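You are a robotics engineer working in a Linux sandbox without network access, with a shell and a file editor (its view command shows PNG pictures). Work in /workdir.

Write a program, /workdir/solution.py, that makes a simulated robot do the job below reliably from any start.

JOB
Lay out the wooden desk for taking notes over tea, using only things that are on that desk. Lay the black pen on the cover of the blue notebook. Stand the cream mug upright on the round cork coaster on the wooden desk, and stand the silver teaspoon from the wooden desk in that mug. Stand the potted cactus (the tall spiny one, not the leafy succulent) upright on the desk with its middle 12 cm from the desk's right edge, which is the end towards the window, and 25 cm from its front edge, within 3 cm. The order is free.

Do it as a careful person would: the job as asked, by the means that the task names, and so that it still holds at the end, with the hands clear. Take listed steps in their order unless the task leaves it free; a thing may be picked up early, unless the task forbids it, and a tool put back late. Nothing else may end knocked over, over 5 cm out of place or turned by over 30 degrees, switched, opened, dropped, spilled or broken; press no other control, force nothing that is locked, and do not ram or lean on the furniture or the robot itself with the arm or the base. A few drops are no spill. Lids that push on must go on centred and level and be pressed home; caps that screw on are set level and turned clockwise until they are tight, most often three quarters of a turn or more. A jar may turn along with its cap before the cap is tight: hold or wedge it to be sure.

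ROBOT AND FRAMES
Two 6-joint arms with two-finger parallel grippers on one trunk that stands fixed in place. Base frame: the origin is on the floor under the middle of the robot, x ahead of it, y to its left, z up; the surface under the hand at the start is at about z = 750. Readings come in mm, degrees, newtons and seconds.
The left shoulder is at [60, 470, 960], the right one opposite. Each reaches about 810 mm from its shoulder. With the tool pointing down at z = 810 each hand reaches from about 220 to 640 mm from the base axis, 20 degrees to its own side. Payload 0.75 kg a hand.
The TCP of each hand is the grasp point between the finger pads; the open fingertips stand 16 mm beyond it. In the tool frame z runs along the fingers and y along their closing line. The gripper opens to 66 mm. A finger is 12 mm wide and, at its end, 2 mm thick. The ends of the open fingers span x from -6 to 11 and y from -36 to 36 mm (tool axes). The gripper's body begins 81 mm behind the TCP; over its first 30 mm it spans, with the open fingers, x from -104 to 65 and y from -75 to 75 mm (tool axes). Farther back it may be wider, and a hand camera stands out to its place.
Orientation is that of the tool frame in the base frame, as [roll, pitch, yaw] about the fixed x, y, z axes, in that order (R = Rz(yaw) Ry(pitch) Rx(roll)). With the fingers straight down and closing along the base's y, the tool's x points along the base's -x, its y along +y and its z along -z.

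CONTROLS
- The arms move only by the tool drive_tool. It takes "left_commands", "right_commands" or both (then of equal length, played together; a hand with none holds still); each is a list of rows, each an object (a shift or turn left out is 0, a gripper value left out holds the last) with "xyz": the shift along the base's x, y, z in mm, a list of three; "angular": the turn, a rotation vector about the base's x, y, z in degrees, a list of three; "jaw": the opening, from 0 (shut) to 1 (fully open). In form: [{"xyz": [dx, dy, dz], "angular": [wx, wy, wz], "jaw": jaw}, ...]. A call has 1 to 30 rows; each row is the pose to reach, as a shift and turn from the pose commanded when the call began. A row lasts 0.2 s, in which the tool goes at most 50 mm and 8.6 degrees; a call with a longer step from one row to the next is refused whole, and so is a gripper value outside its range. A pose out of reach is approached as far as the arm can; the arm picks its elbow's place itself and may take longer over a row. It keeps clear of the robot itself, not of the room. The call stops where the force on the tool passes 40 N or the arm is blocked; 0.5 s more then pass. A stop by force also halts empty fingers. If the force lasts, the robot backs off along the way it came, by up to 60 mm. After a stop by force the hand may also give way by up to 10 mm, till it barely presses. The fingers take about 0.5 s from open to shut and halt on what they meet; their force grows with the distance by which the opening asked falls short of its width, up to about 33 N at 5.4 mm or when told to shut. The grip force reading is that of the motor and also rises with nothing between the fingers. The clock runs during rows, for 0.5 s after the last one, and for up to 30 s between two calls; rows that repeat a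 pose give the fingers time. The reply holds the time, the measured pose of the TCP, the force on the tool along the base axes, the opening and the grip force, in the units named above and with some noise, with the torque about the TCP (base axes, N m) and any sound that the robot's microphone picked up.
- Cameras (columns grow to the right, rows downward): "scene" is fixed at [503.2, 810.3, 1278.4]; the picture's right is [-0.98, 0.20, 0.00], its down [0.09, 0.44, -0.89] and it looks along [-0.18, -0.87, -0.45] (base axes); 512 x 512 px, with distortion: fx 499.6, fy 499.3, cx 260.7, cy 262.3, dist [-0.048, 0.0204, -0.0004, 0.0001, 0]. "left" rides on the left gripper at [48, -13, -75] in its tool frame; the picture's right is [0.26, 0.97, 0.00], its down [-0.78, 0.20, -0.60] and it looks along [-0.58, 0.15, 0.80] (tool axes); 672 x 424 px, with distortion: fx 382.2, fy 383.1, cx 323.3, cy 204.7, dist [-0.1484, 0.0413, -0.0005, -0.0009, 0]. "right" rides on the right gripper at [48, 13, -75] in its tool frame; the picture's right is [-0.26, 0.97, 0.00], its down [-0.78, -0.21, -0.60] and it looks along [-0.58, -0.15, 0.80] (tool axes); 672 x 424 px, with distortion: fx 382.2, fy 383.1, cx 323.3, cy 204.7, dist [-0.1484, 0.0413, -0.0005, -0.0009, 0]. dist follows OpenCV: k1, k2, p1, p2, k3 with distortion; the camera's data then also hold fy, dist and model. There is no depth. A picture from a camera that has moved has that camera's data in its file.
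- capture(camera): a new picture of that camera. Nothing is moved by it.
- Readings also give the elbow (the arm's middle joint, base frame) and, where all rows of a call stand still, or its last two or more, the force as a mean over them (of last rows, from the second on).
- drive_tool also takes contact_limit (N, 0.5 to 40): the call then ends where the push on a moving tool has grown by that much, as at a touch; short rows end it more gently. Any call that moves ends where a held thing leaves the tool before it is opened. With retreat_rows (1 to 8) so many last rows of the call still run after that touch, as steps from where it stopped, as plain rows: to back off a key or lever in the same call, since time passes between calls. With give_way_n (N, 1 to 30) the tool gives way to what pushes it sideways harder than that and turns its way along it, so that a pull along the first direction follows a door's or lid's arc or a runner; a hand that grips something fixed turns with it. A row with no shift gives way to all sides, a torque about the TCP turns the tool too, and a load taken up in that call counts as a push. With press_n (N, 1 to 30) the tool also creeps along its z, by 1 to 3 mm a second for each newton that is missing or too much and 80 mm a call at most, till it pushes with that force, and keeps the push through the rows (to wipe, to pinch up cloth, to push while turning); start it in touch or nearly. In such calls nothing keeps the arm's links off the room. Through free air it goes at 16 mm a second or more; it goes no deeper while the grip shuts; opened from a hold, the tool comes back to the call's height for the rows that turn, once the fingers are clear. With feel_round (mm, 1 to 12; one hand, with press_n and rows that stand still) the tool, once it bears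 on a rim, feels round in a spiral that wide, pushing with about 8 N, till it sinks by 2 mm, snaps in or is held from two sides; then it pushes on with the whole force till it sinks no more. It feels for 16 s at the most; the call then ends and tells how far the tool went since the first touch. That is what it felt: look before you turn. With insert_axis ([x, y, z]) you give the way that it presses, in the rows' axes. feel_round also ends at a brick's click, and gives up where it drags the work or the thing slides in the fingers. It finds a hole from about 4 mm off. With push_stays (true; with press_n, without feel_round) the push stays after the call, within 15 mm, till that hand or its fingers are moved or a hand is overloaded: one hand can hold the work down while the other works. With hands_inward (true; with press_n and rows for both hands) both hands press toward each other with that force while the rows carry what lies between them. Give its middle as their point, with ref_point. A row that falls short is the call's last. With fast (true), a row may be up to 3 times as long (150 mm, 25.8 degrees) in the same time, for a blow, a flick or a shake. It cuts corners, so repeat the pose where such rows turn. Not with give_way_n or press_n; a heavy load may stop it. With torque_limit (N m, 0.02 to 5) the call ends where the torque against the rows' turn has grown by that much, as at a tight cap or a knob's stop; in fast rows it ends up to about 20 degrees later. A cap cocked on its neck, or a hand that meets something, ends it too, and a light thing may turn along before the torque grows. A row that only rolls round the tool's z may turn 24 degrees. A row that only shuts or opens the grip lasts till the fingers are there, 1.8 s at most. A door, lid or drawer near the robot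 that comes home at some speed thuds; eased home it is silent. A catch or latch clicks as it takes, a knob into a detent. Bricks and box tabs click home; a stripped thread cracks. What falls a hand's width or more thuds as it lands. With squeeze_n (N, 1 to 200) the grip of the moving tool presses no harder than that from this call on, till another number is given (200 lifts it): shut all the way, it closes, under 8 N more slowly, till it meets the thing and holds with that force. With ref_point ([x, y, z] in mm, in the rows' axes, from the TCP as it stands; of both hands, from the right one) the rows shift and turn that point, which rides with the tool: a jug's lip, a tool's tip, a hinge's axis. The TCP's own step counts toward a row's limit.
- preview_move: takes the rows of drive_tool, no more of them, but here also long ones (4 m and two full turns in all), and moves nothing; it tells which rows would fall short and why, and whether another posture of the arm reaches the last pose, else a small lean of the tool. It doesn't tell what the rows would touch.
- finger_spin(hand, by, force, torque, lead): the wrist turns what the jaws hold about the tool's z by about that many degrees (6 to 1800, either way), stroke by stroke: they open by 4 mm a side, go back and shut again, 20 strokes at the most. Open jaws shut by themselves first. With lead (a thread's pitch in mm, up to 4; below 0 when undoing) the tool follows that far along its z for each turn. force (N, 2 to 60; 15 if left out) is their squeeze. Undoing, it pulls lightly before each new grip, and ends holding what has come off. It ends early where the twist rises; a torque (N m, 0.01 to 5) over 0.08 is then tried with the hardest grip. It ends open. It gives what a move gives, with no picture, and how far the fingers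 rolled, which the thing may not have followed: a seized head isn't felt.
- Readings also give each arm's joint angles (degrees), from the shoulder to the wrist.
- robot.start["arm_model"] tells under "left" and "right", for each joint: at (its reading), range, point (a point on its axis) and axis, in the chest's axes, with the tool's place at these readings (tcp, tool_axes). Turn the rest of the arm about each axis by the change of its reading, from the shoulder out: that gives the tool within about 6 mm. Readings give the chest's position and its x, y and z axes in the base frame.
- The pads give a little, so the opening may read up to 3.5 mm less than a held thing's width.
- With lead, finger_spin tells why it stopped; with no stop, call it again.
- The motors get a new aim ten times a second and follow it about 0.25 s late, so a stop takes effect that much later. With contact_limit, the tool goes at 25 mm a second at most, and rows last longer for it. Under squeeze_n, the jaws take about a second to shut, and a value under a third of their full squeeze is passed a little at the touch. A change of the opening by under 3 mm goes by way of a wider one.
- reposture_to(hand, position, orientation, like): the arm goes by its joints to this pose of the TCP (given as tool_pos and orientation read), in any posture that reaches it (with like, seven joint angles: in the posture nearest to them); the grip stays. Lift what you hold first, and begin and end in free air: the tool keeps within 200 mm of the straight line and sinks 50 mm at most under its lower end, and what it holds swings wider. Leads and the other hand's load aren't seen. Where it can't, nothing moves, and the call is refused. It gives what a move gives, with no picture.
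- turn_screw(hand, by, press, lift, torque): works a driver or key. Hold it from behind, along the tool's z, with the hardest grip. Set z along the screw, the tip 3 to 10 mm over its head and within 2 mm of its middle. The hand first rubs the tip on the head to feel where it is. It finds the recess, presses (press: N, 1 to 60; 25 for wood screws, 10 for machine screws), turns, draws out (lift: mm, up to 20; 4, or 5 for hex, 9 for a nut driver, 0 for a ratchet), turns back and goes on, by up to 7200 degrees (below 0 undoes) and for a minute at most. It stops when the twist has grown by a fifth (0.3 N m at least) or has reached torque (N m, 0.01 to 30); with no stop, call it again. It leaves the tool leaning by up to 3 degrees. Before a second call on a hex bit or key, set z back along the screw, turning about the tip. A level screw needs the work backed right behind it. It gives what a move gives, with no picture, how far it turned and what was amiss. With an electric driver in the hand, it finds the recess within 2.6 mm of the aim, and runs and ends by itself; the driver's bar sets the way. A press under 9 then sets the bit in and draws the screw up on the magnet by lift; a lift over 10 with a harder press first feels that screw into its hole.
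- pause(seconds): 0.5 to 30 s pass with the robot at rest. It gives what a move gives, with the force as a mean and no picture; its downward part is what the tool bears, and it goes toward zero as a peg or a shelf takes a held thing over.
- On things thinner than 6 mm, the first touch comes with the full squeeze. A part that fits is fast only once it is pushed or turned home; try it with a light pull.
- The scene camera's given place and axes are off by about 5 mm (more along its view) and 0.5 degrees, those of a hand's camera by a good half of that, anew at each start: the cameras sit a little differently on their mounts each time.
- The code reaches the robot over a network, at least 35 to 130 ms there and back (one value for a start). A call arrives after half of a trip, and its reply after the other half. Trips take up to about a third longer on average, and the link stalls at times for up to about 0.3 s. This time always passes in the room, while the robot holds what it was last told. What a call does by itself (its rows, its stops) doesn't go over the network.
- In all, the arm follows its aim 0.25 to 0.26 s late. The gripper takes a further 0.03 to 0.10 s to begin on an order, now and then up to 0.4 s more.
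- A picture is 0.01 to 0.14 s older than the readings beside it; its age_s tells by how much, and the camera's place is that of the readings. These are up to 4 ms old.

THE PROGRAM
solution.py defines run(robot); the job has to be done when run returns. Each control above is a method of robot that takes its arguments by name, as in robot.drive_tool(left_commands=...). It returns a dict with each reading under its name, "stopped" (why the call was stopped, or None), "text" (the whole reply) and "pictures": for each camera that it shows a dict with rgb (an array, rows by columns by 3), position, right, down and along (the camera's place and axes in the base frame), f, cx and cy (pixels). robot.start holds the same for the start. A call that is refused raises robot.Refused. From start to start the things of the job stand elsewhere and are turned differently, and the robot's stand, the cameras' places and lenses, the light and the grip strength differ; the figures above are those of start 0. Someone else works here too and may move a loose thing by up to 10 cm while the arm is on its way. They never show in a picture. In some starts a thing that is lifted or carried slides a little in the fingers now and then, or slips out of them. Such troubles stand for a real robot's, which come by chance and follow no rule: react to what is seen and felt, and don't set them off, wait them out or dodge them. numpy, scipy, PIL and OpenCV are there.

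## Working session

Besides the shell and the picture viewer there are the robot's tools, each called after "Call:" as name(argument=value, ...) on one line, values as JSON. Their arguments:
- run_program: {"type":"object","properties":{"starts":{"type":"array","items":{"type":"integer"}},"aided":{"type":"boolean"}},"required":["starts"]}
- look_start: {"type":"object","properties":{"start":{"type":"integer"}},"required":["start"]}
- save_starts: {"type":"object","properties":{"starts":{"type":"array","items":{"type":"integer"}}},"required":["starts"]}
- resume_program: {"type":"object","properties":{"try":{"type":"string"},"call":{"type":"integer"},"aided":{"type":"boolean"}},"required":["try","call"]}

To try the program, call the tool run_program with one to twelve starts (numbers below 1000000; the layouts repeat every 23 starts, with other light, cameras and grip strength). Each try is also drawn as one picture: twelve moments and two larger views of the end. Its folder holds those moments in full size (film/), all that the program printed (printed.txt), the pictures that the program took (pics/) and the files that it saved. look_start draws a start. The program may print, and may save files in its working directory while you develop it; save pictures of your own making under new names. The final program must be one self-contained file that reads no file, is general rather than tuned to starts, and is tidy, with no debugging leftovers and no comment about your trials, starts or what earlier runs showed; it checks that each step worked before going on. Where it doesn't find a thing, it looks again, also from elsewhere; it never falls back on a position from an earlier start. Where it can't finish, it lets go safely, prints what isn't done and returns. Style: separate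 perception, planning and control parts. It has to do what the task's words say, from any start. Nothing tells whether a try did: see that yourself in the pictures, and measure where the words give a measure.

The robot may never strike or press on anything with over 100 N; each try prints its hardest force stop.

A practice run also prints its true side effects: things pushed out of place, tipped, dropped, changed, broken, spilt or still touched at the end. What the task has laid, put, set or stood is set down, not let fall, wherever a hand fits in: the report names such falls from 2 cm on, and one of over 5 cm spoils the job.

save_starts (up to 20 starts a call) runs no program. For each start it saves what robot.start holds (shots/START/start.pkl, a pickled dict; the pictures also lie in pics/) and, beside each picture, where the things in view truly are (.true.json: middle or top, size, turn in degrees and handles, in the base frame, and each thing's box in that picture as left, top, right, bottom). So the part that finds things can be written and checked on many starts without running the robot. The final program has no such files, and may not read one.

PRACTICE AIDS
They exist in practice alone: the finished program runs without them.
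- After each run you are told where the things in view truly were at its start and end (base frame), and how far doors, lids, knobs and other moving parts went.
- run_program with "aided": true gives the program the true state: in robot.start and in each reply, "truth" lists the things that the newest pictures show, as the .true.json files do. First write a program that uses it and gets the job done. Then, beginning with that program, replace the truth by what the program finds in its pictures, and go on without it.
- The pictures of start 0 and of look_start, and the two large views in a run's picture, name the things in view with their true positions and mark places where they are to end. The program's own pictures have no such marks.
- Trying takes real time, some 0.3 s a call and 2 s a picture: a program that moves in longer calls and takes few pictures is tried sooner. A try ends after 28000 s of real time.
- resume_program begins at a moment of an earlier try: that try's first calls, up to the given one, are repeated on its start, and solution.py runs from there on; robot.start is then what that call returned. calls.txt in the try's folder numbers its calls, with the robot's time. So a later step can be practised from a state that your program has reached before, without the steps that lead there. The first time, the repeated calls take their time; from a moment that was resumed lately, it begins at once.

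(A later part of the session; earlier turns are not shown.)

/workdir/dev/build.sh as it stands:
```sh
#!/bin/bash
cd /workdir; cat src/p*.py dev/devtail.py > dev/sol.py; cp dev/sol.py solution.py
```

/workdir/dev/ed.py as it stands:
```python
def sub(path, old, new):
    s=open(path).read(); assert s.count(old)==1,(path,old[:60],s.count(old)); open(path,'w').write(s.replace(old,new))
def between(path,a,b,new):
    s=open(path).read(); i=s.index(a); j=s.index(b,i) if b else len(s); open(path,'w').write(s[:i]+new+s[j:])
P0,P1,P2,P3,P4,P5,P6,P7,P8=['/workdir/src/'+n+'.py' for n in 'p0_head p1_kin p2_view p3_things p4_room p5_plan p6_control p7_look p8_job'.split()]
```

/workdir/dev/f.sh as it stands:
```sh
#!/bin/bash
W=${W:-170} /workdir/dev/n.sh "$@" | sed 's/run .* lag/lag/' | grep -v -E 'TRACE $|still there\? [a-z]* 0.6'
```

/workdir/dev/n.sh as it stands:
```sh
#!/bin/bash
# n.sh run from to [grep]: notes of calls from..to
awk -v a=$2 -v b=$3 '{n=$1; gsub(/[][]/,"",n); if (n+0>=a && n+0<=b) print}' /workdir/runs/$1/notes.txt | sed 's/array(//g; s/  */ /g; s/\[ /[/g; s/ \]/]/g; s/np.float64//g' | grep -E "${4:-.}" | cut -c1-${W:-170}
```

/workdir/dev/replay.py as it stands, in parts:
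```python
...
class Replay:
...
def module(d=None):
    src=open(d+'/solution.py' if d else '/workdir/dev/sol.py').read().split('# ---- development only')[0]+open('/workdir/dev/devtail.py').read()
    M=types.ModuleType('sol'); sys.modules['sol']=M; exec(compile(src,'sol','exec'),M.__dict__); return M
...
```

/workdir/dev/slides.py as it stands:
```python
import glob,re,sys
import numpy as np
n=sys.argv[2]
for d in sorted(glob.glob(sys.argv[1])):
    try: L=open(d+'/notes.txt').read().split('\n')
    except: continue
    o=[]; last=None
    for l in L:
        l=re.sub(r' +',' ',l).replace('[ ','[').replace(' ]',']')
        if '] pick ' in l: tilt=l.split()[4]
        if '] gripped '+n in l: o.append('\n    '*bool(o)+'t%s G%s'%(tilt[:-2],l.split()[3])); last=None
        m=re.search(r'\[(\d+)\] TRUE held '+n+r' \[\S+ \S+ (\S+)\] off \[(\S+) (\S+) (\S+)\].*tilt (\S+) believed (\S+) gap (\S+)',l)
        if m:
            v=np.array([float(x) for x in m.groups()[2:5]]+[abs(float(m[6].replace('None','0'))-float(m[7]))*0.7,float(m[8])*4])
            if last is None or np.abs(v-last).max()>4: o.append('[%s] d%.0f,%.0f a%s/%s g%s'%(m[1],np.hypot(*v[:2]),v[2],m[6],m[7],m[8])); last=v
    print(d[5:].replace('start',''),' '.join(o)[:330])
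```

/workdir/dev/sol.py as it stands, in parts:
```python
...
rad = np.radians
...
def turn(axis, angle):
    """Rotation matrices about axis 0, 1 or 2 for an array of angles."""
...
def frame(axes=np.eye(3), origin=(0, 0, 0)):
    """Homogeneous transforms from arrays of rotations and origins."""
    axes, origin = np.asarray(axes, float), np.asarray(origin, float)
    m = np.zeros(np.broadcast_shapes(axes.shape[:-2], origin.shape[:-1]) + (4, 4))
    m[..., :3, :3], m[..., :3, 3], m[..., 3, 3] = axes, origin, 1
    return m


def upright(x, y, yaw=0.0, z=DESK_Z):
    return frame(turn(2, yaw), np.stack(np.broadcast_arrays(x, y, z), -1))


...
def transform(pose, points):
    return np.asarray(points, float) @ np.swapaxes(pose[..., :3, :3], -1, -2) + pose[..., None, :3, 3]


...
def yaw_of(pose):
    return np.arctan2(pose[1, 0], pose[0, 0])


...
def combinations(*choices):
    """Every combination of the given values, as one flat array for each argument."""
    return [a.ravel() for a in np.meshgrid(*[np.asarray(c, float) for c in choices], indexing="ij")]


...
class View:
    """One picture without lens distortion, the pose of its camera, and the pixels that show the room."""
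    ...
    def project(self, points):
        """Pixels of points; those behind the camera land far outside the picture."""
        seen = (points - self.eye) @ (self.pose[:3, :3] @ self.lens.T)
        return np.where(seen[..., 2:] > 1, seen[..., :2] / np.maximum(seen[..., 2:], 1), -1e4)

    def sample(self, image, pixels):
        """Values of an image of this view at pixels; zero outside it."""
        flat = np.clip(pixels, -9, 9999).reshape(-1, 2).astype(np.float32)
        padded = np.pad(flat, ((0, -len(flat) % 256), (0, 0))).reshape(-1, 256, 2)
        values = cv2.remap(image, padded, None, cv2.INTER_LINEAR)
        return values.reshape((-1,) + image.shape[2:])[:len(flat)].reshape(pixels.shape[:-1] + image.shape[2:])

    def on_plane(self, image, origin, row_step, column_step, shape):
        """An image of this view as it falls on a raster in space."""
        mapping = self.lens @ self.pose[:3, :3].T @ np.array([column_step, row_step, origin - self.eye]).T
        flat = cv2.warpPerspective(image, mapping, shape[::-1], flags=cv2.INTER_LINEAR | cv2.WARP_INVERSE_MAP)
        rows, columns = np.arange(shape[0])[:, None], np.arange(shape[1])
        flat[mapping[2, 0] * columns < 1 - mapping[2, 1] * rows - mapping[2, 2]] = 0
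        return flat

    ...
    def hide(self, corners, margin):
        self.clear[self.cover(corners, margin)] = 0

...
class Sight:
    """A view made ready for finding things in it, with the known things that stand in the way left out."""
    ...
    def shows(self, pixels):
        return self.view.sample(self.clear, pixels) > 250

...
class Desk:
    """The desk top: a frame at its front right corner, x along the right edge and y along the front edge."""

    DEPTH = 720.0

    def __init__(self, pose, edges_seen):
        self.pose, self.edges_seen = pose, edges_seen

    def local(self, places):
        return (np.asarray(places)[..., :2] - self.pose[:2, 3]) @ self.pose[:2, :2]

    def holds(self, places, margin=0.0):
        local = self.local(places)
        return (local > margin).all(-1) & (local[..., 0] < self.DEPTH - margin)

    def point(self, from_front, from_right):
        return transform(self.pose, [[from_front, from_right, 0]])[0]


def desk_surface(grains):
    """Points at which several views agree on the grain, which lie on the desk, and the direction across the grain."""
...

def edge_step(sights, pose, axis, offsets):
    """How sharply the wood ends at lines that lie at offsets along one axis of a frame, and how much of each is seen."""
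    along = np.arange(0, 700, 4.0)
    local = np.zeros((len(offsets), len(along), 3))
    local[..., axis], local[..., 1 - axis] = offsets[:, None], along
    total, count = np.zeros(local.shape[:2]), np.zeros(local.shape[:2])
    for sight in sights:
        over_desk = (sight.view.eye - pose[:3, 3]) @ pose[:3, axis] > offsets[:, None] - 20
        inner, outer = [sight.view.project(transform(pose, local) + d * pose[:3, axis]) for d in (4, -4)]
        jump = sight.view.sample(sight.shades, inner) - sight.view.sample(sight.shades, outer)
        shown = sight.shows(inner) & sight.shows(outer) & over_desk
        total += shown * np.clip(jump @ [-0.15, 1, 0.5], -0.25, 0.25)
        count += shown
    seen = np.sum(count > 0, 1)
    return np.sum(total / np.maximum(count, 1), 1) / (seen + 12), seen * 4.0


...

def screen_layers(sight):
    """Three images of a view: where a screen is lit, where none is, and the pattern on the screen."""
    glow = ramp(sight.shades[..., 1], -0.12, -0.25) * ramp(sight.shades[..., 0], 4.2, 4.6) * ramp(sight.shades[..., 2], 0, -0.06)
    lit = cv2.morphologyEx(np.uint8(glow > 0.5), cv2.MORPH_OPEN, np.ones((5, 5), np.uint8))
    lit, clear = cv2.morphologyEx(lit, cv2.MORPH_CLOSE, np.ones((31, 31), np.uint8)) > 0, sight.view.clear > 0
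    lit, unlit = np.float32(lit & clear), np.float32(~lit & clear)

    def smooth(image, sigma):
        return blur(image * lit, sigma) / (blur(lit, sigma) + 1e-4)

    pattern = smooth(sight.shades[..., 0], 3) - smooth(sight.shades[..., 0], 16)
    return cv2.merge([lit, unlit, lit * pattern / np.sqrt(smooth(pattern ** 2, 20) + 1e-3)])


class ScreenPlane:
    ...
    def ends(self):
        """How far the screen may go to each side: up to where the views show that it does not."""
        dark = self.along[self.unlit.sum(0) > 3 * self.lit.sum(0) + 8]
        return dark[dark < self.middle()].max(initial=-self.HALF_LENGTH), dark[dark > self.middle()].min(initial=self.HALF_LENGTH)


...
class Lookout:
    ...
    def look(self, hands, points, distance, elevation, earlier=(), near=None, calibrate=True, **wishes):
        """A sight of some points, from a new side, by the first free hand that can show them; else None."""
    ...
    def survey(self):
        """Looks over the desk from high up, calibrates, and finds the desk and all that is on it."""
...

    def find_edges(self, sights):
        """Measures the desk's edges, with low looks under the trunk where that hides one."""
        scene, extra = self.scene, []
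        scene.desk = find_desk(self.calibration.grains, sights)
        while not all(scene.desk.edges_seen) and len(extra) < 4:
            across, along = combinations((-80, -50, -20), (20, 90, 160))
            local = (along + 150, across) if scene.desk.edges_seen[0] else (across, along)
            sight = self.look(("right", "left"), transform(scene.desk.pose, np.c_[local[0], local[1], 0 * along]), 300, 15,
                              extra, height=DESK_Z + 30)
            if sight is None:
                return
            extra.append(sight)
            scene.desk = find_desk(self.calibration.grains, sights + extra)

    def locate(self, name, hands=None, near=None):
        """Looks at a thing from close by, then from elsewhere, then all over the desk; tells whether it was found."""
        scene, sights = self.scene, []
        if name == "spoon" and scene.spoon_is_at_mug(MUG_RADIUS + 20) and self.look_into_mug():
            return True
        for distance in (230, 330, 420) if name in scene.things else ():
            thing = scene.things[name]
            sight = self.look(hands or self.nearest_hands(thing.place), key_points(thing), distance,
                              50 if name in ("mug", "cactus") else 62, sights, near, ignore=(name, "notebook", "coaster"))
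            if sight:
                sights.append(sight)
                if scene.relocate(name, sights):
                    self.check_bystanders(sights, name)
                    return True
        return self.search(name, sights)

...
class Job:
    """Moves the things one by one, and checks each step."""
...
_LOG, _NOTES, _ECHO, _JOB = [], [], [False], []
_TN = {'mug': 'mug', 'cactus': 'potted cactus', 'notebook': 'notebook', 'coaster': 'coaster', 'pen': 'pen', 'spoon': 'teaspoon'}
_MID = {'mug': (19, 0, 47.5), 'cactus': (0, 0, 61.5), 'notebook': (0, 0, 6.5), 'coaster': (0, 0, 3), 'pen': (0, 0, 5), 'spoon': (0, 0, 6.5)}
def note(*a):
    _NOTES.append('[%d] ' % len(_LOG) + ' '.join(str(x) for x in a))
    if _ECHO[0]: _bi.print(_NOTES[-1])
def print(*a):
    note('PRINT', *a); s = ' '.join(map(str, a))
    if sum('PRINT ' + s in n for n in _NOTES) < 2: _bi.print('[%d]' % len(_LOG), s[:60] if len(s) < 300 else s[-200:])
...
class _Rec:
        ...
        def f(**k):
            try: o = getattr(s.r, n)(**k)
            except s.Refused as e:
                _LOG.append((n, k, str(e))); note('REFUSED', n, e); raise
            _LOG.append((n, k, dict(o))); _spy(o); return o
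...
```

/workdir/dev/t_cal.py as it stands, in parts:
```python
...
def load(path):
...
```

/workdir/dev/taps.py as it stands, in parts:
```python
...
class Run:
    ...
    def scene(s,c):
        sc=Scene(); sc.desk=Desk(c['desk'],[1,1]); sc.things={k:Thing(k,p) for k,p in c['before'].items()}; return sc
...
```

```bash
cd /workdir && python3 dev/slides.py 'runs/01[5-9]*' cactus | cut -c1-210; cat > /tmp/a.py <<'E'
import pickle,glob
from collections import Counter
c=Counter()
for d in sorted(glob.glob('runs/01[4-9]*')):
    try: C,S=pickle.load(open(d+'/taps.pkl','rb'))
    except: continue
    prev=None
    for x in C:
        if x['fn']=='find_held':
            kind='stand' if len(x['ids'])==2 and abs(x['ids'][0]-x['ids'][1])==1 else 'watch'
            c[x['name'],kind,bool(x['result'])]+=1
            if not x['result']: print(d[5:],x['call'],x['name'],kind,len(x['ids']),end=' | ')
print(sorted(c.items()))
E
python3 /tmp/a.py
```

```text
015_0 t50 G49.6 [132] d1,-0 a0/0 g49.6 [144] d3,-2 a0/2 g65.7
015_10 t58 G50.1 [132] d2,-0 a0/0 g50.1 [144] d2,-1 a0/2 g66.0
015_12 t50 G50.8 [129] d4,0 a0/0 g50.8 [141] d1,-1 a0/0 g65.7
015_2 t50 G50.9 [139] d3,1 a1/0 g50.9 [156] d3,5 a4/1 g49.7 [157] d4,11 a5/2 g48.2 [161] d3,-0 a5/2 g48.2 [167] d2,4 a3/0 g47.1 [171] d2,-4 a0/2 g66.0
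015_4 t50 G51.1 [136] d2,0 a0/0 g51.1 [148] d1,-2 a0/0 g65.5
015_5 t50 G50.7 [138] d3,1 a1/0 g50.7 [150] d2,-2 a0/0 g65.5
016_13 t58 G50.0 [130] d2,-0 a0/0 g50.0 [132] d2,4 a1/1 g49.0 [142] d0,-2 a0/2 g65.9
016_14 t50 G51.1 [157] d1,2 a0/0 g51.1 [159] d2,8 a2/1 g49.3 [163] d3,-1 a2/0 g49.3 [169] d2,-2 a0/2 g66.1
016_16 t50 G50.7 [143] d2,0 a1/0 g50.7 [155] d1,-2 a0/0 g65.5
016_17 t50 G51.1 [125] d2,0 a0/0 g51.1 [137] d2,-2 a0/1 g66.0
016_18 t50 G51.9 [184] d7,0 a2/0 g51.9 [196] d8,-2 a0/1 g65.9
016_19 t58 G51.0 [177] d2,1 a2/0 g51.0 [189] d3,-2 a0/1 g66.0
016_21 t50 G50.3 [124] d2,0 a1/1 g50.3 [136] d5,-2 a0/3 g66.0
016_22 t50 G50.4 [149] d4,-0 a0/1 g50.4 [161] d6,-3 a0/2 g66.1
017_100 t50 G51.8 [144] d2,-0 a0/1 g51.8 [156] d2,-4 a0/1 g65.7
017_103 t50 G50.8 [134] d4,1 a0/0 g50.8 [140] d6,0 a4/0 g50.8 [146] d4,-4 a0/1 g66.0
017_107 t58 G51.3 [189] d5,0 a0/0 g51.3 [195] d4,0 a4/0 g51.3 [201] d1,-3 a0/4 g66.1
017_111 t50 G50.9 [157] d1,-0 a1/1 g50.9 [169] d1,-1 a0/0 g65.8
017_112 t50 G50.3 [164] d7,0 a0/0 g50.3 [176] d5,-2 a0/1 g65.5
017_93 t58 G51.1 [188] d7,-1 a0/0 g51.1 [194] d3,1 a2/1 g51.1 [200] d7,-2 a0/3 g65.9
017_95 t50 G50.4 [140] d2,0 a0/0 g50.4 [152] d5,-2 a0/0 g66.0
017_98 t50 G51.1 [136] d5,1 a0/0 g51.1 [148] d5,-3 a0/1 g65.9
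017_99 t50 G50.6 [175] d4,1 a2/1 g50.6 [177] d5,6 a1/0 g49.1 [181] d4,-0 a0/0 g49.0 [187] d4,-1 a0/1 g66.0
018_107 t50 G51.3 [154] d7,-0 a0/0 g51.3 [166] d6,-3 a0/1 g66.1
018_116 t58 G49.9 [139] d4,-0 a1/0 g49.9 [151] d5,-2 a0/3 g66.0
018_121 t50 G51.0 [172] d3,0 a0/0 g51.0 [174] d3,-3 a6/0 g51.1 [184] d6,-2 a0/2 g66.0
018_122 t50 G50.2 [180] d7,-0 a0/0 g50.2 [192] d3,-1 a0/2 g66.0
018_124 t50 G50.8 [146] d3,-0 a0/0 g50.8 [149] d2,15 a2/0 g46.7 [153] d2,-0 a0/0 g46.7 [159] d3,-1 a0/0 g65.8
018_135 t50 G51.2 [173] d5,-0 a0/0 g51.2 [185] d9,-1 a0/4 g66.0
018_137 t50 G49.9 [145] d3,0 a1/1 g49.9 [157] d2,-2 a0/0 g65.9
018_start107 77 mug watch 2 | 018_start107 82 mug watch 2 | [(('cactus', 'stand', True), 39), (('cactus', 'watch', True), 40), (('mug', 'stand', True), 38), (('mug', 'watch', False), 2), (('mug', 'watch', True), 39), (('pen', 'watch', True), 36), (('spoon', 'watch', True), 43)]
```

```bash
cd /workdir && W=190 dev/f.sh 018_start122 176 206 'cactus|stands|put miss|in grip|PRINT' | head -40; grep desk runs/018_start122/notes.txt
```

```text
[176] still there? cactus 0.12 0.7 0.51 [0. 0. 0.]
[179] gripped cactus 50.2 [-0.75 0.96 -2.72]
[180] TRUE held cactus [501.0, -242.0, 825.0] off [4.8 -4.4 -0.1] in tool [3.8 -3. -4.3] tilt 0 believed 0 gap 50.2
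[181] TRUE held cactus [498.0, -242.0, 835.0] off [4.3 -4.4 -0.] in tool [3.6 -2.5 -4.3] tilt 0 believed 0 gap 50.2
[182] TRUE held cactus [402.0, -266.0, 840.0] off [5.3 -4.2 0.] in tool [4.4 -0.2 -5.1] tilt 0 believed 0 gap 50.2
[184] TRUE held cactus [400.0, -266.0, 840.0] off [4.9 -3.9 -0.] in tool [4.1 -0.1 -4.7] tilt 0 believed 0 gap 50.2
[185] in grip [(0.73, 0.54, 0, 2), (0.54, 0.59, 14, 3), (0.49, 0.6, 12, 5)]
[186] TRUE held cactus [398.0, -265.0, 835.0] off [2.8 -3. 0.2] in tool [2.5 0.5 -3.3] tilt 0 believed 0 gap 50.2
[187] TRUE held cactus [396.0, -266.0, 821.0] off [2.4 -3.5 0.7] in tool [2.1 1.1 -3.5] tilt 0 believed 0 gap 50.2
[187] put miss 9 [-1.12 0.42 -0.23]
[188] TRUE held cactus [396.0, -267.0, 812.0] off [2.6 -2.8 0.9] in tool [1.8 0.4 -3.5] tilt 0 believed 0 gap 50.2
[188] put miss -2 [-1.4 -1.22 1.58]
[189] TRUE held cactus [396.0, -267.0, 812.0] off [2.4 -2.9 0.7] in tool [1.8 0.7 -3.2] tilt 0 believed 0 gap 50.2
[191] in grip [(0.63, 0.55, 2, 2), (0.45, 0.64, 25, 14), (0.44, 0.66, 23, 15)]
[191] stands [-3.06 -0.13 0.57] 2.424301509570673
[192] TRUE held cactus [396.0, -267.0, 811.0] off [2.5 -1.8 -1.2] in tool [2.9 -0.2 -1.6] tilt 0 believed 2 gap 66.0
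[196] relocate cactus [395. -263. 750.] [([392. , -264.6, 750.]), 0.45, 0.73, 1.0), ([392.7, -264.9, 750.]), 0.36, 0.73, 1.0), ([416.9, -267.3, 772.]), 0.18, 0.38, 1.0), ([410.2, -281.5, 772
[24] desk [ 172.67 -380.27] -0.47761904191111915 (0.0, 0.08358327658341222)
[42] desk [ 172.04 -379.76] -0.3326602562890725 (0.0, 0.08768459521300546)
[44] desk [ 144.02 -381.6 ] -0.3326602562890725 (0.10705294956381664, 0.09773390959357135)
[47] desk [ 144.02 -381.6 ] -0.3326602562890725 (0.0972960007779081, 0.0976417944534182)
```

```bash
cd /workdir && cat dev/pic.py; for d in runs/01[3-8]*; do n=$(grep -c '] desk' $d/notes.txt 2>/dev/null); if [ "${n:-0}" -gt 2 ]; then echo $d $(( ${d##*start} % 23 )); grep '] desk' $d/notes.txt | tail -n +3 | sed -E 's/([0-9]\.[0-9]{2})[0-9]+/\1/g'; fi; done; python3 dev/pic.py 018_start122:44 018_start122:47
```

```text
# pic.py run:call ... -> view/p.png
import sys,pickle,numpy as np,cv2,os
ims=[];C={}
for a in sys.argv[1:]:
    r,i=a.split(':'); C[r]=C.get(r) or pickle.load(open('runs/%s/rec.pkl'%r,'rb'))[1]
    (k,p),=C[r][int(i)-1][2]['pictures'].items(); im=cv2.resize(np.array(p['rgb'],np.uint8),(448,283),interpolation=cv2.INTER_AREA); cv2.putText(im,a[9:]+k,(5,15),0,.5,(255,255,0)); ims.append(im)
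n=min(len(ims),3)
while len(ims)%n: ims.append(0*ims[0])
cv2.imwrite('view/p.png',np.vstack([np.hstack(ims[i:i+n]) for i in range(0,len(ims),n)])[...,::-1])
runs/013_start1 1
[31] desk [ 123.51 -283.93] -1.01 (0.11, 0.13)
[33] desk [ 123.83 -281.62] -1.41 (0.08, 0.13)
runs/013_start20 20
[31] desk [ 174.9  -384.81] -0.33 (0.22, 0.14)
runs/013_start6 6
[37] desk [ 170.68 -234.6 ] -0.79 (0.17, 0.08)
runs/013_start7 7
[43] desk [ 124.05 -382.68] -0.23 (0.10, 0.13)
[46] desk [ 120.05 -382.66] -0.23 (0.10, 0.13)
[48] desk [ 122.05 -382.67] -0.23 (0.09, 0.12)
[50] desk [ 122.05 -382.67] -0.23 (0.09, 0.11)
runs/014_start20 20
[32] desk [ 172.81 -384.8 ] -0.29 (0.22, 0.14)
runs/014_start4 4
[31] desk [ 173.82 -335.86] -0.02 (0.21, 0.15)
runs/015_start10 10
[32] desk [ 175.41 -433.25] 0.03 (0.22, 0.17)
runs/015_start2 2
[31] desk [ 172.35 -384.54] 0.13 (0.19, 0.09)
runs/015_start4 4
[31] desk [ 173.65 -336.45] -0.03 (0.22, 0.15)
runs/015_start5 5
[37] desk [ 170.03 -383.09] 0.01 (0.19, 0.08)
runs/016_start14 14
[43] desk [ 173.1  -381.03] 0.00 (0.19, 0.02)
[45] desk [ 175.1  -381.03] 0.00 (0.14, 0.02)
[47] desk [ 175.1  -381.03] 0.00 (0.12, 0.02)
[49] desk [ 175.1  -381.03] 0.00 (0.12, 0.02)
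runs/016_start16 16
[38] desk [ 174.72 -386.24] 0.26 (0.18, 0.08)
runs/016_start19 19
[31] desk [ 125.03 -296.23] 0.99 (0.16, 0.08)
[33] desk [ 123.93 -280.32] -1.00 (0.12, 0.08)
runs/017_start111 19
[31] desk [ 130.09 -301.32] 1.36 (0.16, 0.08)
[34] desk [ 132.08 -301.27] 1.36 (0.09, 0.08)
runs/017_start112 20
[32] desk [ 173.98 -384.89] -0.43 (0.22, 0.13)
runs/017_start93 1
[31] desk [ 143.88 -286.32] 0.30 (0.08, 0.07)
[34] desk [ 143.88 -286.32] 0.30 (0.07, 0.07)
runs/017_start98 6
[37] desk [ 178.36 -233.12] 0.22 (0.19, 0.08)
runs/017_start99 7
[44] desk [ 133.27 -380.25] -1.19 (0.09, 0.07)
runs/018_start116 1
[31] desk [ 118.46 -284.13] -1.03 (0.14, 0.12)
[34] desk [ 119.51 -282.3 ] -1.43 (0.10, 0.12)
runs/018_start121 6
[37] desk [ 176.09 -231.34] 0.08 (0.19, 0.07)
runs/018_start122 7
[44] desk [ 144.02 -381.6 ] -0.33 (0.10, 0.09)
[47] desk [ 144.02 -381.6 ] -0.33 (0.09, 0.09)
runs/018_start135 20
[32] desk [ 175.17 -387.04] -0.07 (0.22, 0.14)
```

View /workdir/view/p.png

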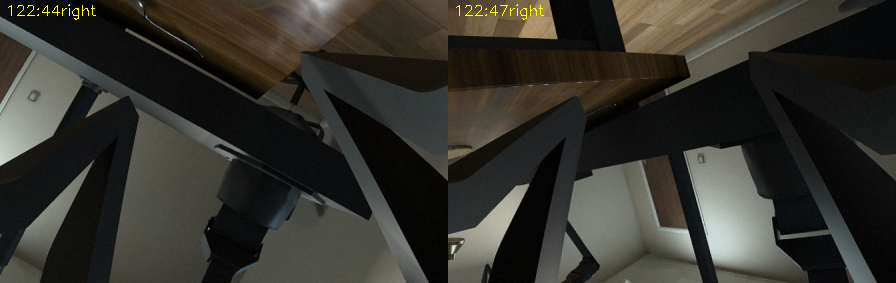

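```bash
cd /workdir && cat > dev/deskdump.py <<'E'
# stores the inputs of the last find_desk call of recorded runs
import sys,os; sys.path.insert(0,'/workdir/dev')
from replay import *
import numpy as np
os.makedirs('desk',exist_ok=True)
for d in sys.argv[1:]:
    out='desk/'+d[5:]+'.pkl'
    if os.path.exists(out) or not os.path.exists(d+'/rec.pkl'): continue
    M=module(d); r=Replay(d); f=M.find_desk; got=[]
    def g(grains,sights): got[:]=[M.desk_surface(grains),sights]; return f(grains,sights)
    M.find_desk=g
    j=M.Job(M._Rec(r))
    try: j.lookout.survey()
    except Stop: print('stop',d)
    (pts,yaw),S=got
    pickle.dump(dict(pts=pts[::20],yaw=yaw,views=[dict(vars(s.view)) for s in S],clear=[np.packbits(s.clear>0) for s in S],casts=j.lookout.casts,desk=j.scene.desk.pose,things={k:t.pose for k,t in j.scene.things.items()},truth=r.start.get('truth')),open(out,'wb'))
E
(python3 dev/deskdump.py runs/018_start122 runs/017_start93 runs/017_start111 runs/017_start99 runs/013_start7 runs/016_start14 runs/017_start98 runs/018_start124 runs/018_start137 runs/015_start0 runs/015_start5 runs/016_start13 runs/016_start18 & python3 dev/deskdump.py runs/013_start1 runs/016_start19 runs/018_start116 runs/018_start121 runs/018_start135 runs/018_start107 runs/015_start2 runs/015_start10 runs/015_start12 runs/016_start16 runs/016_start17 runs/016_start21 runs/017_start103; wait); cat > dev/dk.py <<'E'
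import sys,pickle,glob; sys.path.insert(0,'/workdir/dev')
from sol import *
from builtins import print
def loadd(p):
    D=pickle.load(open(p,'rb')); S=[]
    for v,c in zip(D['views'],D['clear']):
        V=View.__new__(View); V.__dict__.update(v); s=Sight(V,D['casts'][V.camera]); s.clear=np.unpackbits(c)[:V.clear.size].reshape(V.clear.shape)*np.uint8(255); S.append(s)
    t=next(t for t in D['truth'] if t['name']=='desk window end'); T=upright(*t['top'][:2],rad(t['yaw']+90))@frame(origin=(-150,-200,0))
    return D,S,T
if __name__=='__main__':
    ims=[]
    for n in sys.argv[1:]:
        D,S,T=loadd('desk/%s.pkl'%n); sh=(320,300); tot=np.zeros(sh+(3,)); cnt=np.zeros(sh+(1,))
        a=(transform(T,[(-100,-150,0)])[0],3*T[:3,0],3*T[:3,1],sh)
        for s in S:
            w=(s.view.on_plane(s.clear,*a)>250)[...,None]; tot+=w*s.view.on_plane(s.view.rgb,*a); cnt+=w
        im=np.uint8(255*(tot/np.maximum(cnt,1)/255)**0.7)
        for x in (0,700): im[int((x+100)/3),::8]=(0,255,0)
        im[::8,50]=(0,255,0); ims.append(im[::-1,::-1])
    cv2.imwrite('view/p.png',np.hstack(ims)[...,::-1])
E
python3 dev/dk.py 018_start122 017_start93 017_start111 018_start135
```

```text
Still running in the background as job /tmp/bash_jobs.1000/99943b5d0015 (pid 30420).
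```

View /workdir/view/p.png

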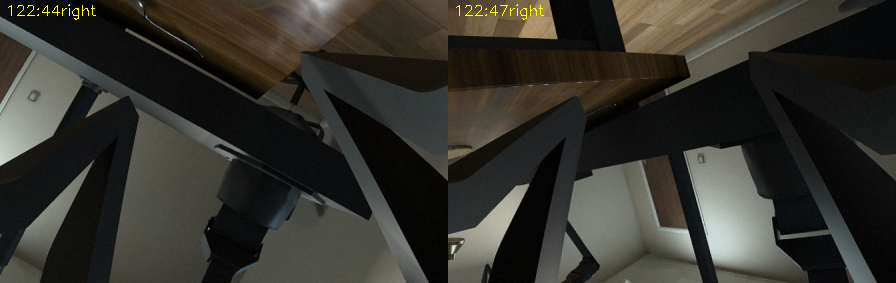

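```bash
cat /tmp/bash_jobs.1000/99943b5d0015/std*; ls /workdir/desk | wc -l
```

```text
26
```

View /workdir/view/p.png

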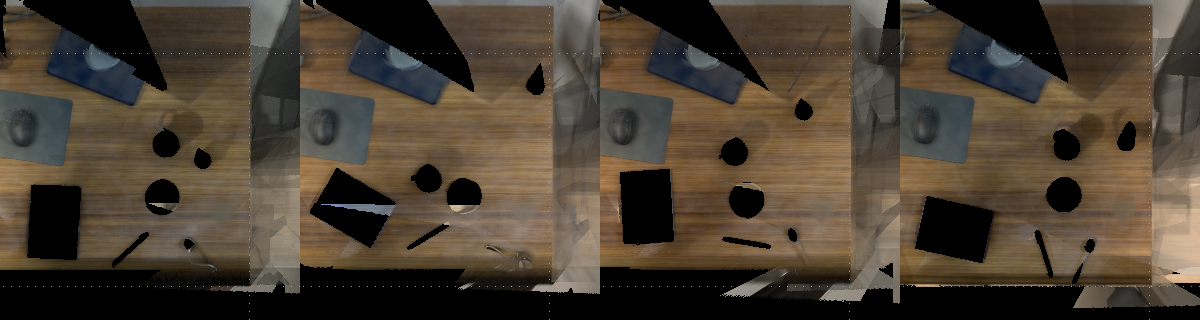

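```bash
cd /workdir && cat > /tmp/a.py <<'E'
import sys; sys.path.insert(0,'/workdir/dev')
from dk import *
def peaks(o,s,n=2):
    s=np.convolve(s,[.3,.4,.3],'same'); i=[k for k in range(1,len(s)-1) if s[k]==s[max(0,k-3):k+4].max()]; i=sorted(i,key=lambda k:-s[k])[:n]
    return ' '.join('%4.0f:%.2f'%(o[k],s[k]) for k in i)
for p in sorted(glob.glob('desk/*.pkl')):
    D,S,T=loadd(p)
    tr={t['name']:t for t in D['truth'] if 'centre' in t and t['centre'][1]>-700}
    g=[(D['things'][a][:2,3]-tr[b]['centre'][:2])@T[:2,:2] for a,b in (('coaster','coaster'),('cactus','potted cactus'))]
    o=np.arange(-40,41,2.); 
    f=edge_step(S,T,0,o)[0]; r=edge_step(S,T,1,o)[0]
    B=T@upright(840,0,z=0)@np.diag([-1,1,1,1.]); b=edge_step(S,B,0,o)[0]
    print(p[5:-4].replace('start','').ljust(8),'gauge',g[0].round(),g[1].round(),'front',peaks(o,f),'| right',peaks(o,r),'| back',peaks(840-o,b))
E
python3 /tmp/a.py | sed 's/  */ /g'
```

```text
013_1 gauge [-0. -2.] [-1. -2.] front 6:0.07 24:0.05 | right -8:0.11 24:0.01 | back 842:0.16 808:0.02
013_7 gauge [-3. 2.] [-3. 2.] front 2:0.09 24:0.05 | right -4:0.10 -32:0.01 | back 838:0.22 804:0.02
015_0 gauge [0. 2.] [-0. 2.] front 2:0.18 18:0.06 | right -2:0.16 -32:0.01 | back 840:0.14 808:0.01
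015_10 gauge [2. 1.] [2. 1.] front 4:0.21 20:0.08 | right -4:0.17 38:0.01 | back 842:0.21 810:0.02
015_12 gauge [-0. 2.] [-1. 3.] front 0:0.17 16:0.05 | right -2:0.14 -28:-0.00 | back 838:0.19 808:0.02
015_2 gauge [-2. -1.] [-2. -1.] front 0:0.19 16:0.07 | right -4:0.09 12:0.01 | back 836:0.20 802:0.02
015_5 gauge [-2. -2.] [-3. -1.] front 0:0.19 16:0.09 | right -4:0.09 -30:0.01 | back 838:0.20 804:0.02
016_13 gauge [0. 1.] [1. 1.] front 0:0.18 16:0.06 | right 0:0.07 -8:0.06 | back 842:0.16 812:0.01
016_14 gauge [2. 0.] [2. 0.] front 4:0.12 18:0.07 | right 0:0.03 12:0.01 | back 842:0.11 808:0.00
016_16 gauge [ 2. -1.] [ 3. -1.] front 4:0.16 20:0.08 | right -6:0.09 24:0.01 | back 842:0.21 810:0.02
016_17 gauge [-0. 2.] [-1. 2.] front 0:0.18 16:0.06 | right -2:0.15 18:0.01 | back 838:0.19 808:0.03
016_18 gauge [-2. -2.] [-2. -4.] front -2:0.14 14:0.05 | right -4:0.07 -16:0.04 | back 842:0.19 810:0.01
016_19 gauge [-0. 1.] [-1. 0.] front 6:0.12 38:0.01 | right -2:0.08 14:0.01 | back 840:0.22 806:0.02
016_21 gauge [-1. -2.] [-1. -5.] front 0:0.19 16:0.05 | right -8:0.17 -38:0.01 | back 842:0.16 812:0.03
017_103 gauge [4. 0.] [4. 1.] front 4:0.17 20:0.05 | right -6:0.09 | back 842:0.17 810:0.01
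017_111 gauge [ 2. -1.] [ 2. -1.] front 8:0.11 -34:0.01 | right 0:0.06 -12:0.06 | back 842:0.22 810:0.02
017_93 gauge [-1. -4.] [-2. -7.] front 22:0.08 10:0.06 | right -4:0.08 | back 840:0.21 808:0.03
017_98 gauge [ 4. -3.] [ 4. -3.] front 6:0.20 22:0.09 | right -2:0.08 -16:0.04 | back 844:0.18 812:0.02
017_99 gauge [-4. -0.] [-4. -0.] front 16:0.08 -34:0.01 | right 0:0.06 -12:0.05 | back 836:0.21 802:0.02
018_107 gauge [3. 3.] [4. 4.] front 2:0.17 20:0.05 | right -2:0.15 -36:0.01 | back 844:0.18 810:0.01
018_116 gauge [-2. -3.] [-2. -4.] front 2:0.09 20:0.07 | right -8:0.10 | back 840:0.22 806:0.03
018_121 gauge [ 3. -1.] [ 3. -0.] front 6:0.20 20:0.09 | right -2:0.07 -32:0.00 | back 842:0.19 812:0.02
018_122 gauge [-3. 2.] [-3. 2.] front 26:0.10 0:0.07 | right -2:0.09 18:0.01 | back 838:0.22 804:0.02
018_124 gauge [-1. 3.] [-0. 3.] front 0:0.14 18:0.05 | right -8:0.12 36:-0.00 | back 842:0.22 808:0.01
018_135 gauge [ 3. -4.] [ 2. -4.] front 6:0.22 20:0.09 | right -8:0.14 -36:0.00 | back 842:0.20 808:0.02
018_137 gauge [-2. 2.] [-3. 2.] front -2:0.18 16:0.05 | right -2:0.17 30:0.00 | back 838:0.17 804:0.03
```

```bash
cd /workdir && cat > /tmp/e.py <<'E'
import sys; sys.path.insert(0,'/workdir/dev')
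from ed import *
sub(P4,"    DEPTH = 720.0\n","    DEPTH, USED_DEPTH = 840.0, 720.0\n")
sub(P4,"self.DEPTH - margin","self.USED_DEPTH - margin")
between(P4,'def edge_step(','def screen_layers(','''def edge_steps(sights, pose, axis, offsets):
    """How sharply the wood begins at lines that lie at offsets along one axis of a frame."""
    along = np.arange(0, 700, 4.0)
    local = np.zeros((len(offsets), len(along), 3))
    local[..., axis], local[..., 1 - axis] = offsets[:, None], along
    total, count = np.zeros(local.shape[:2]), np.zeros(local.shape[:2])
    for sight in sights:
        over_desk = (sight.view.eye - pose[:3, 3]) @ pose[:3, axis] > offsets[:, None]
        inner, outer = [sight.view.project(transform(pose, local) + d * pose[:3, axis]) for d in (3, -3)]
        jump = sight.view.sample(sight.shades, inner) - sight.view.sample(sight.shades, outer)
        shown = sight.shows(inner) & sight.shows(outer) & over_desk
        total += shown * np.clip(jump @ [-0.15, 1, 0.5], -0.25, 0.25)
        count += shown
    steps = np.sum(total / np.maximum(count, 1), 1) / (np.sum(count > 0, 1) + 12)
    return np.convolve(steps, [0.3, 0.4, 0.3], "same")


def find_desk(grains, sights):
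    """Finds the edges as the lines, just outside the grain that was seen, at which the wood ends.

    The back edge counts along with the front edge, which the trunk may hide.
    """
    points, rough_yaw = desk_surface(grains)
    fits, offsets = [], np.arange(-130, 16, 2.0)
    from_behind = frame(np.diag([-1.0, 1.0, 1.0]), (Desk.DEPTH, 0, 0))
    for yaw in rough_yaw + rad(np.arange(-2, 2.1, 0.4)):
        axes = turn(2, yaw)[:2, :2]
        pose = upright(*axes @ np.percentile(points[::20] @ axes, 0.2, axis=0), yaw)
        steps = np.array([edge_steps(sights, pose, 0, offsets) + edge_steps(sights, pose @ from_behind, 0, -offsets),
                          edge_steps(sights, pose, 1, offsets)])
        seen = steps.max(1) > (0.12, 0.05)
        fits.append((steps.max(1).sum(), Desk(pose @ upright(*offsets[steps.argmax(1)] * seen, z=0), seen), steps.max(1)))
    note("desk", *[(f[1].pose[:2, 3], np.degrees(yaw_of(f[1].pose)).round(2), np.degrees(rough_yaw).round(2), f[2]) for f in [max(fits, key=lambda fit: fit[0])]][0])
    return max(fits, key=lambda fit: fit[0])[1]


''')
between(P7,'    def find_edges(','    def locate(','''    def find_edges(self, sights):
        """Measures the desk's edges, with more looks at one that the pictures do not show well."""
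        scene, extra = self.scene, []
        scene.desk = find_desk(self.calibration.grains, sights)
        while not all(scene.desk.edges_seen) and len(extra) < 2:
            across, along = combinations((-60, 0, 60), (20, 120, 220))
            local = (along + 150, across) if scene.desk.edges_seen[0] else (across + Desk.DEPTH, along)
            sight = self.look(("right", "left"), transform(scene.desk.pose, np.c_[local[0], local[1], 0 * along]), 330, 35, extra)
            if sight is None:
                return
            extra.append(sight)
            scene.desk = find_desk(self.calibration.grains, sights + extra)

''')
E
python3 /tmp/e.py; dev/build.sh; cat > /tmp/a.py <<'E'
import sys; sys.path.insert(0,'/workdir/dev')
from dk import *
import sol
for p in sorted(glob.glob('desk/*.pkl'))[int(sys.argv[1])::2]:
    D,S,T=loadd(p); sol.desk_surface=lambda g:(np.repeat(D['pts'],20,0),D['yaw'])
    tr={t['name']:t for t in D['truth'] if 'centre' in t and t['centre'][1]>-700}
    g=(D['things']['coaster'][:2,3]-tr['coaster']['centre'][:2])
    d=find_desk(None,S[:16]); e=lambda P:((transform(P,[(250,120,0)])-transform(T,[(250,120,0)]))[0,:2]-g)@T[:2,:2]
    print(p[5:-4].replace('start','').ljust(8),'new',e(d.pose).round(),'old',e(D['desk']).round(),'grain',np.percentile((D['pts']-g-T[:2,3])@T[:2,:2],0.2,axis=0).round(),sol._NOTES[-1].split(']',2)[2])
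E
(python3 /tmp/a.py 0 & python3 /tmp/a.py 1; wait) | sed 's/  */ /g'
```

```text
013_1 new [ 1. -7.] old [ 7. -6.] grain [ 69. -10.] -0.82 -0.02 [0.13 0.11]
015_0 new [ 1. -4.] old [ 2. -4.] grain [-4. -4.] 0.15 0.15 [0.28 0.14]
015_12 new [ 1. -2.] old [ 2. -5.] grain [-4. -2.] -0.05 0.35 [0.31 0.12]
015_5 new [ 0. -2.] old [ 2. -2.] grain [ 8. -4.] -0.58 -0.18 [0.27 0.09]
016_14 new [ 2. -1.] old [ 4. -1.] grain [ 6. -2.] 0.21 -0.19 [0.38 0.03]
016_17 new [ 1. -2.] old [ 2. -4.] grain [-4. 2.] 0.06 0.06 [0.32 0.13]
016_19 new [ 1. -2.] old [ 6. -5.] grain [56. -8.] 0.4 -0.0 [0.19 0.08]
017_103 new [ 1. -7.] old [-1. -6.] grain [-3. -7.] -0.09 -0.09 [0.29 0.08]
017_93 new [ 1. -1.] old [25. -0.] grain [57. -6.] 0.51 -0.29 [0.18 0.08]
017_99 new [-1. -2.] old [20. -5.] grain [59. -4.] -0.19 -0.19 [0.19 0.07]
018_116 new [ 1. -6.] old [ 4. -6.] grain [63. -8.] -0.83 -0.03 [0.18 0.11]
018_122 new [-0. -3.] old [28. -5.] grain [59. 1.] -0.13 -0.13 [0.21 0.08]
018_135 new [-1. -3.] old [ 2. -4.] grain [5. 2.] -0.28 -0.28 [0.39 0.13]
013_7 new [ 1. -4.] old [ 6. -5.] grain [63. 0.] -0.03 -0.03 [0.2 0.12]
015_10 new [ 1. -4.] old [ 3. -4.] grain [ 7. -2.] -0.16 -0.16 [0.41 0.15]
015_2 new [ 5. -4.] old [ 4. -3.] grain [7. 3.] 0.33 -0.07 [0.25 0.07]
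016_13 new [ 0. -10.] old [ 2. -10.] grain [-6. -8.] -0.02 -0.02 [0.28 0.06]
016_16 new [ 3. -2.] old [ 2. -4.] grain [ 3. -2.] 0.46 0.06 [0.35 0.06]
016_18 new [ 1. -3.] old [ 1. -0.] grain [-3. -5.] -0.08 -0.48 [0.26 0.06]
016_21 new [-1. -5.] old [-2. -6.] grain [-4. 2.] -0.36 -0.36 [0.31 0.16]
017_111 new [-1. -0.] old [ 7. -15.] grain [52. -6.] 0.36 -0.04 [0.19 0.07]
017_98 new [1. 1.] old [3. 1.] grain [ 4. -7.] 0.03 -0.37 [0.34 0.07]
018_107 new [ 1. -5.] old [-1. -5.] grain [-5. -5.] 0.24 0.24 [0.32 0.12]
018_121 new [1. 0.] old [3. 0.] grain [ 4. -8.] 0.29 -0.11 [0.36 0.06]
018_124 new [ 3. -13.] old [ 2. -10.] grain [ 1. 10.] -44.68 -44.68 [0.34 0.1 ]
018_137 new [-1. -4.] old [ 1. -4.] grain [-5. 2.] -0.28 -0.28 [0.31 0.15]
```

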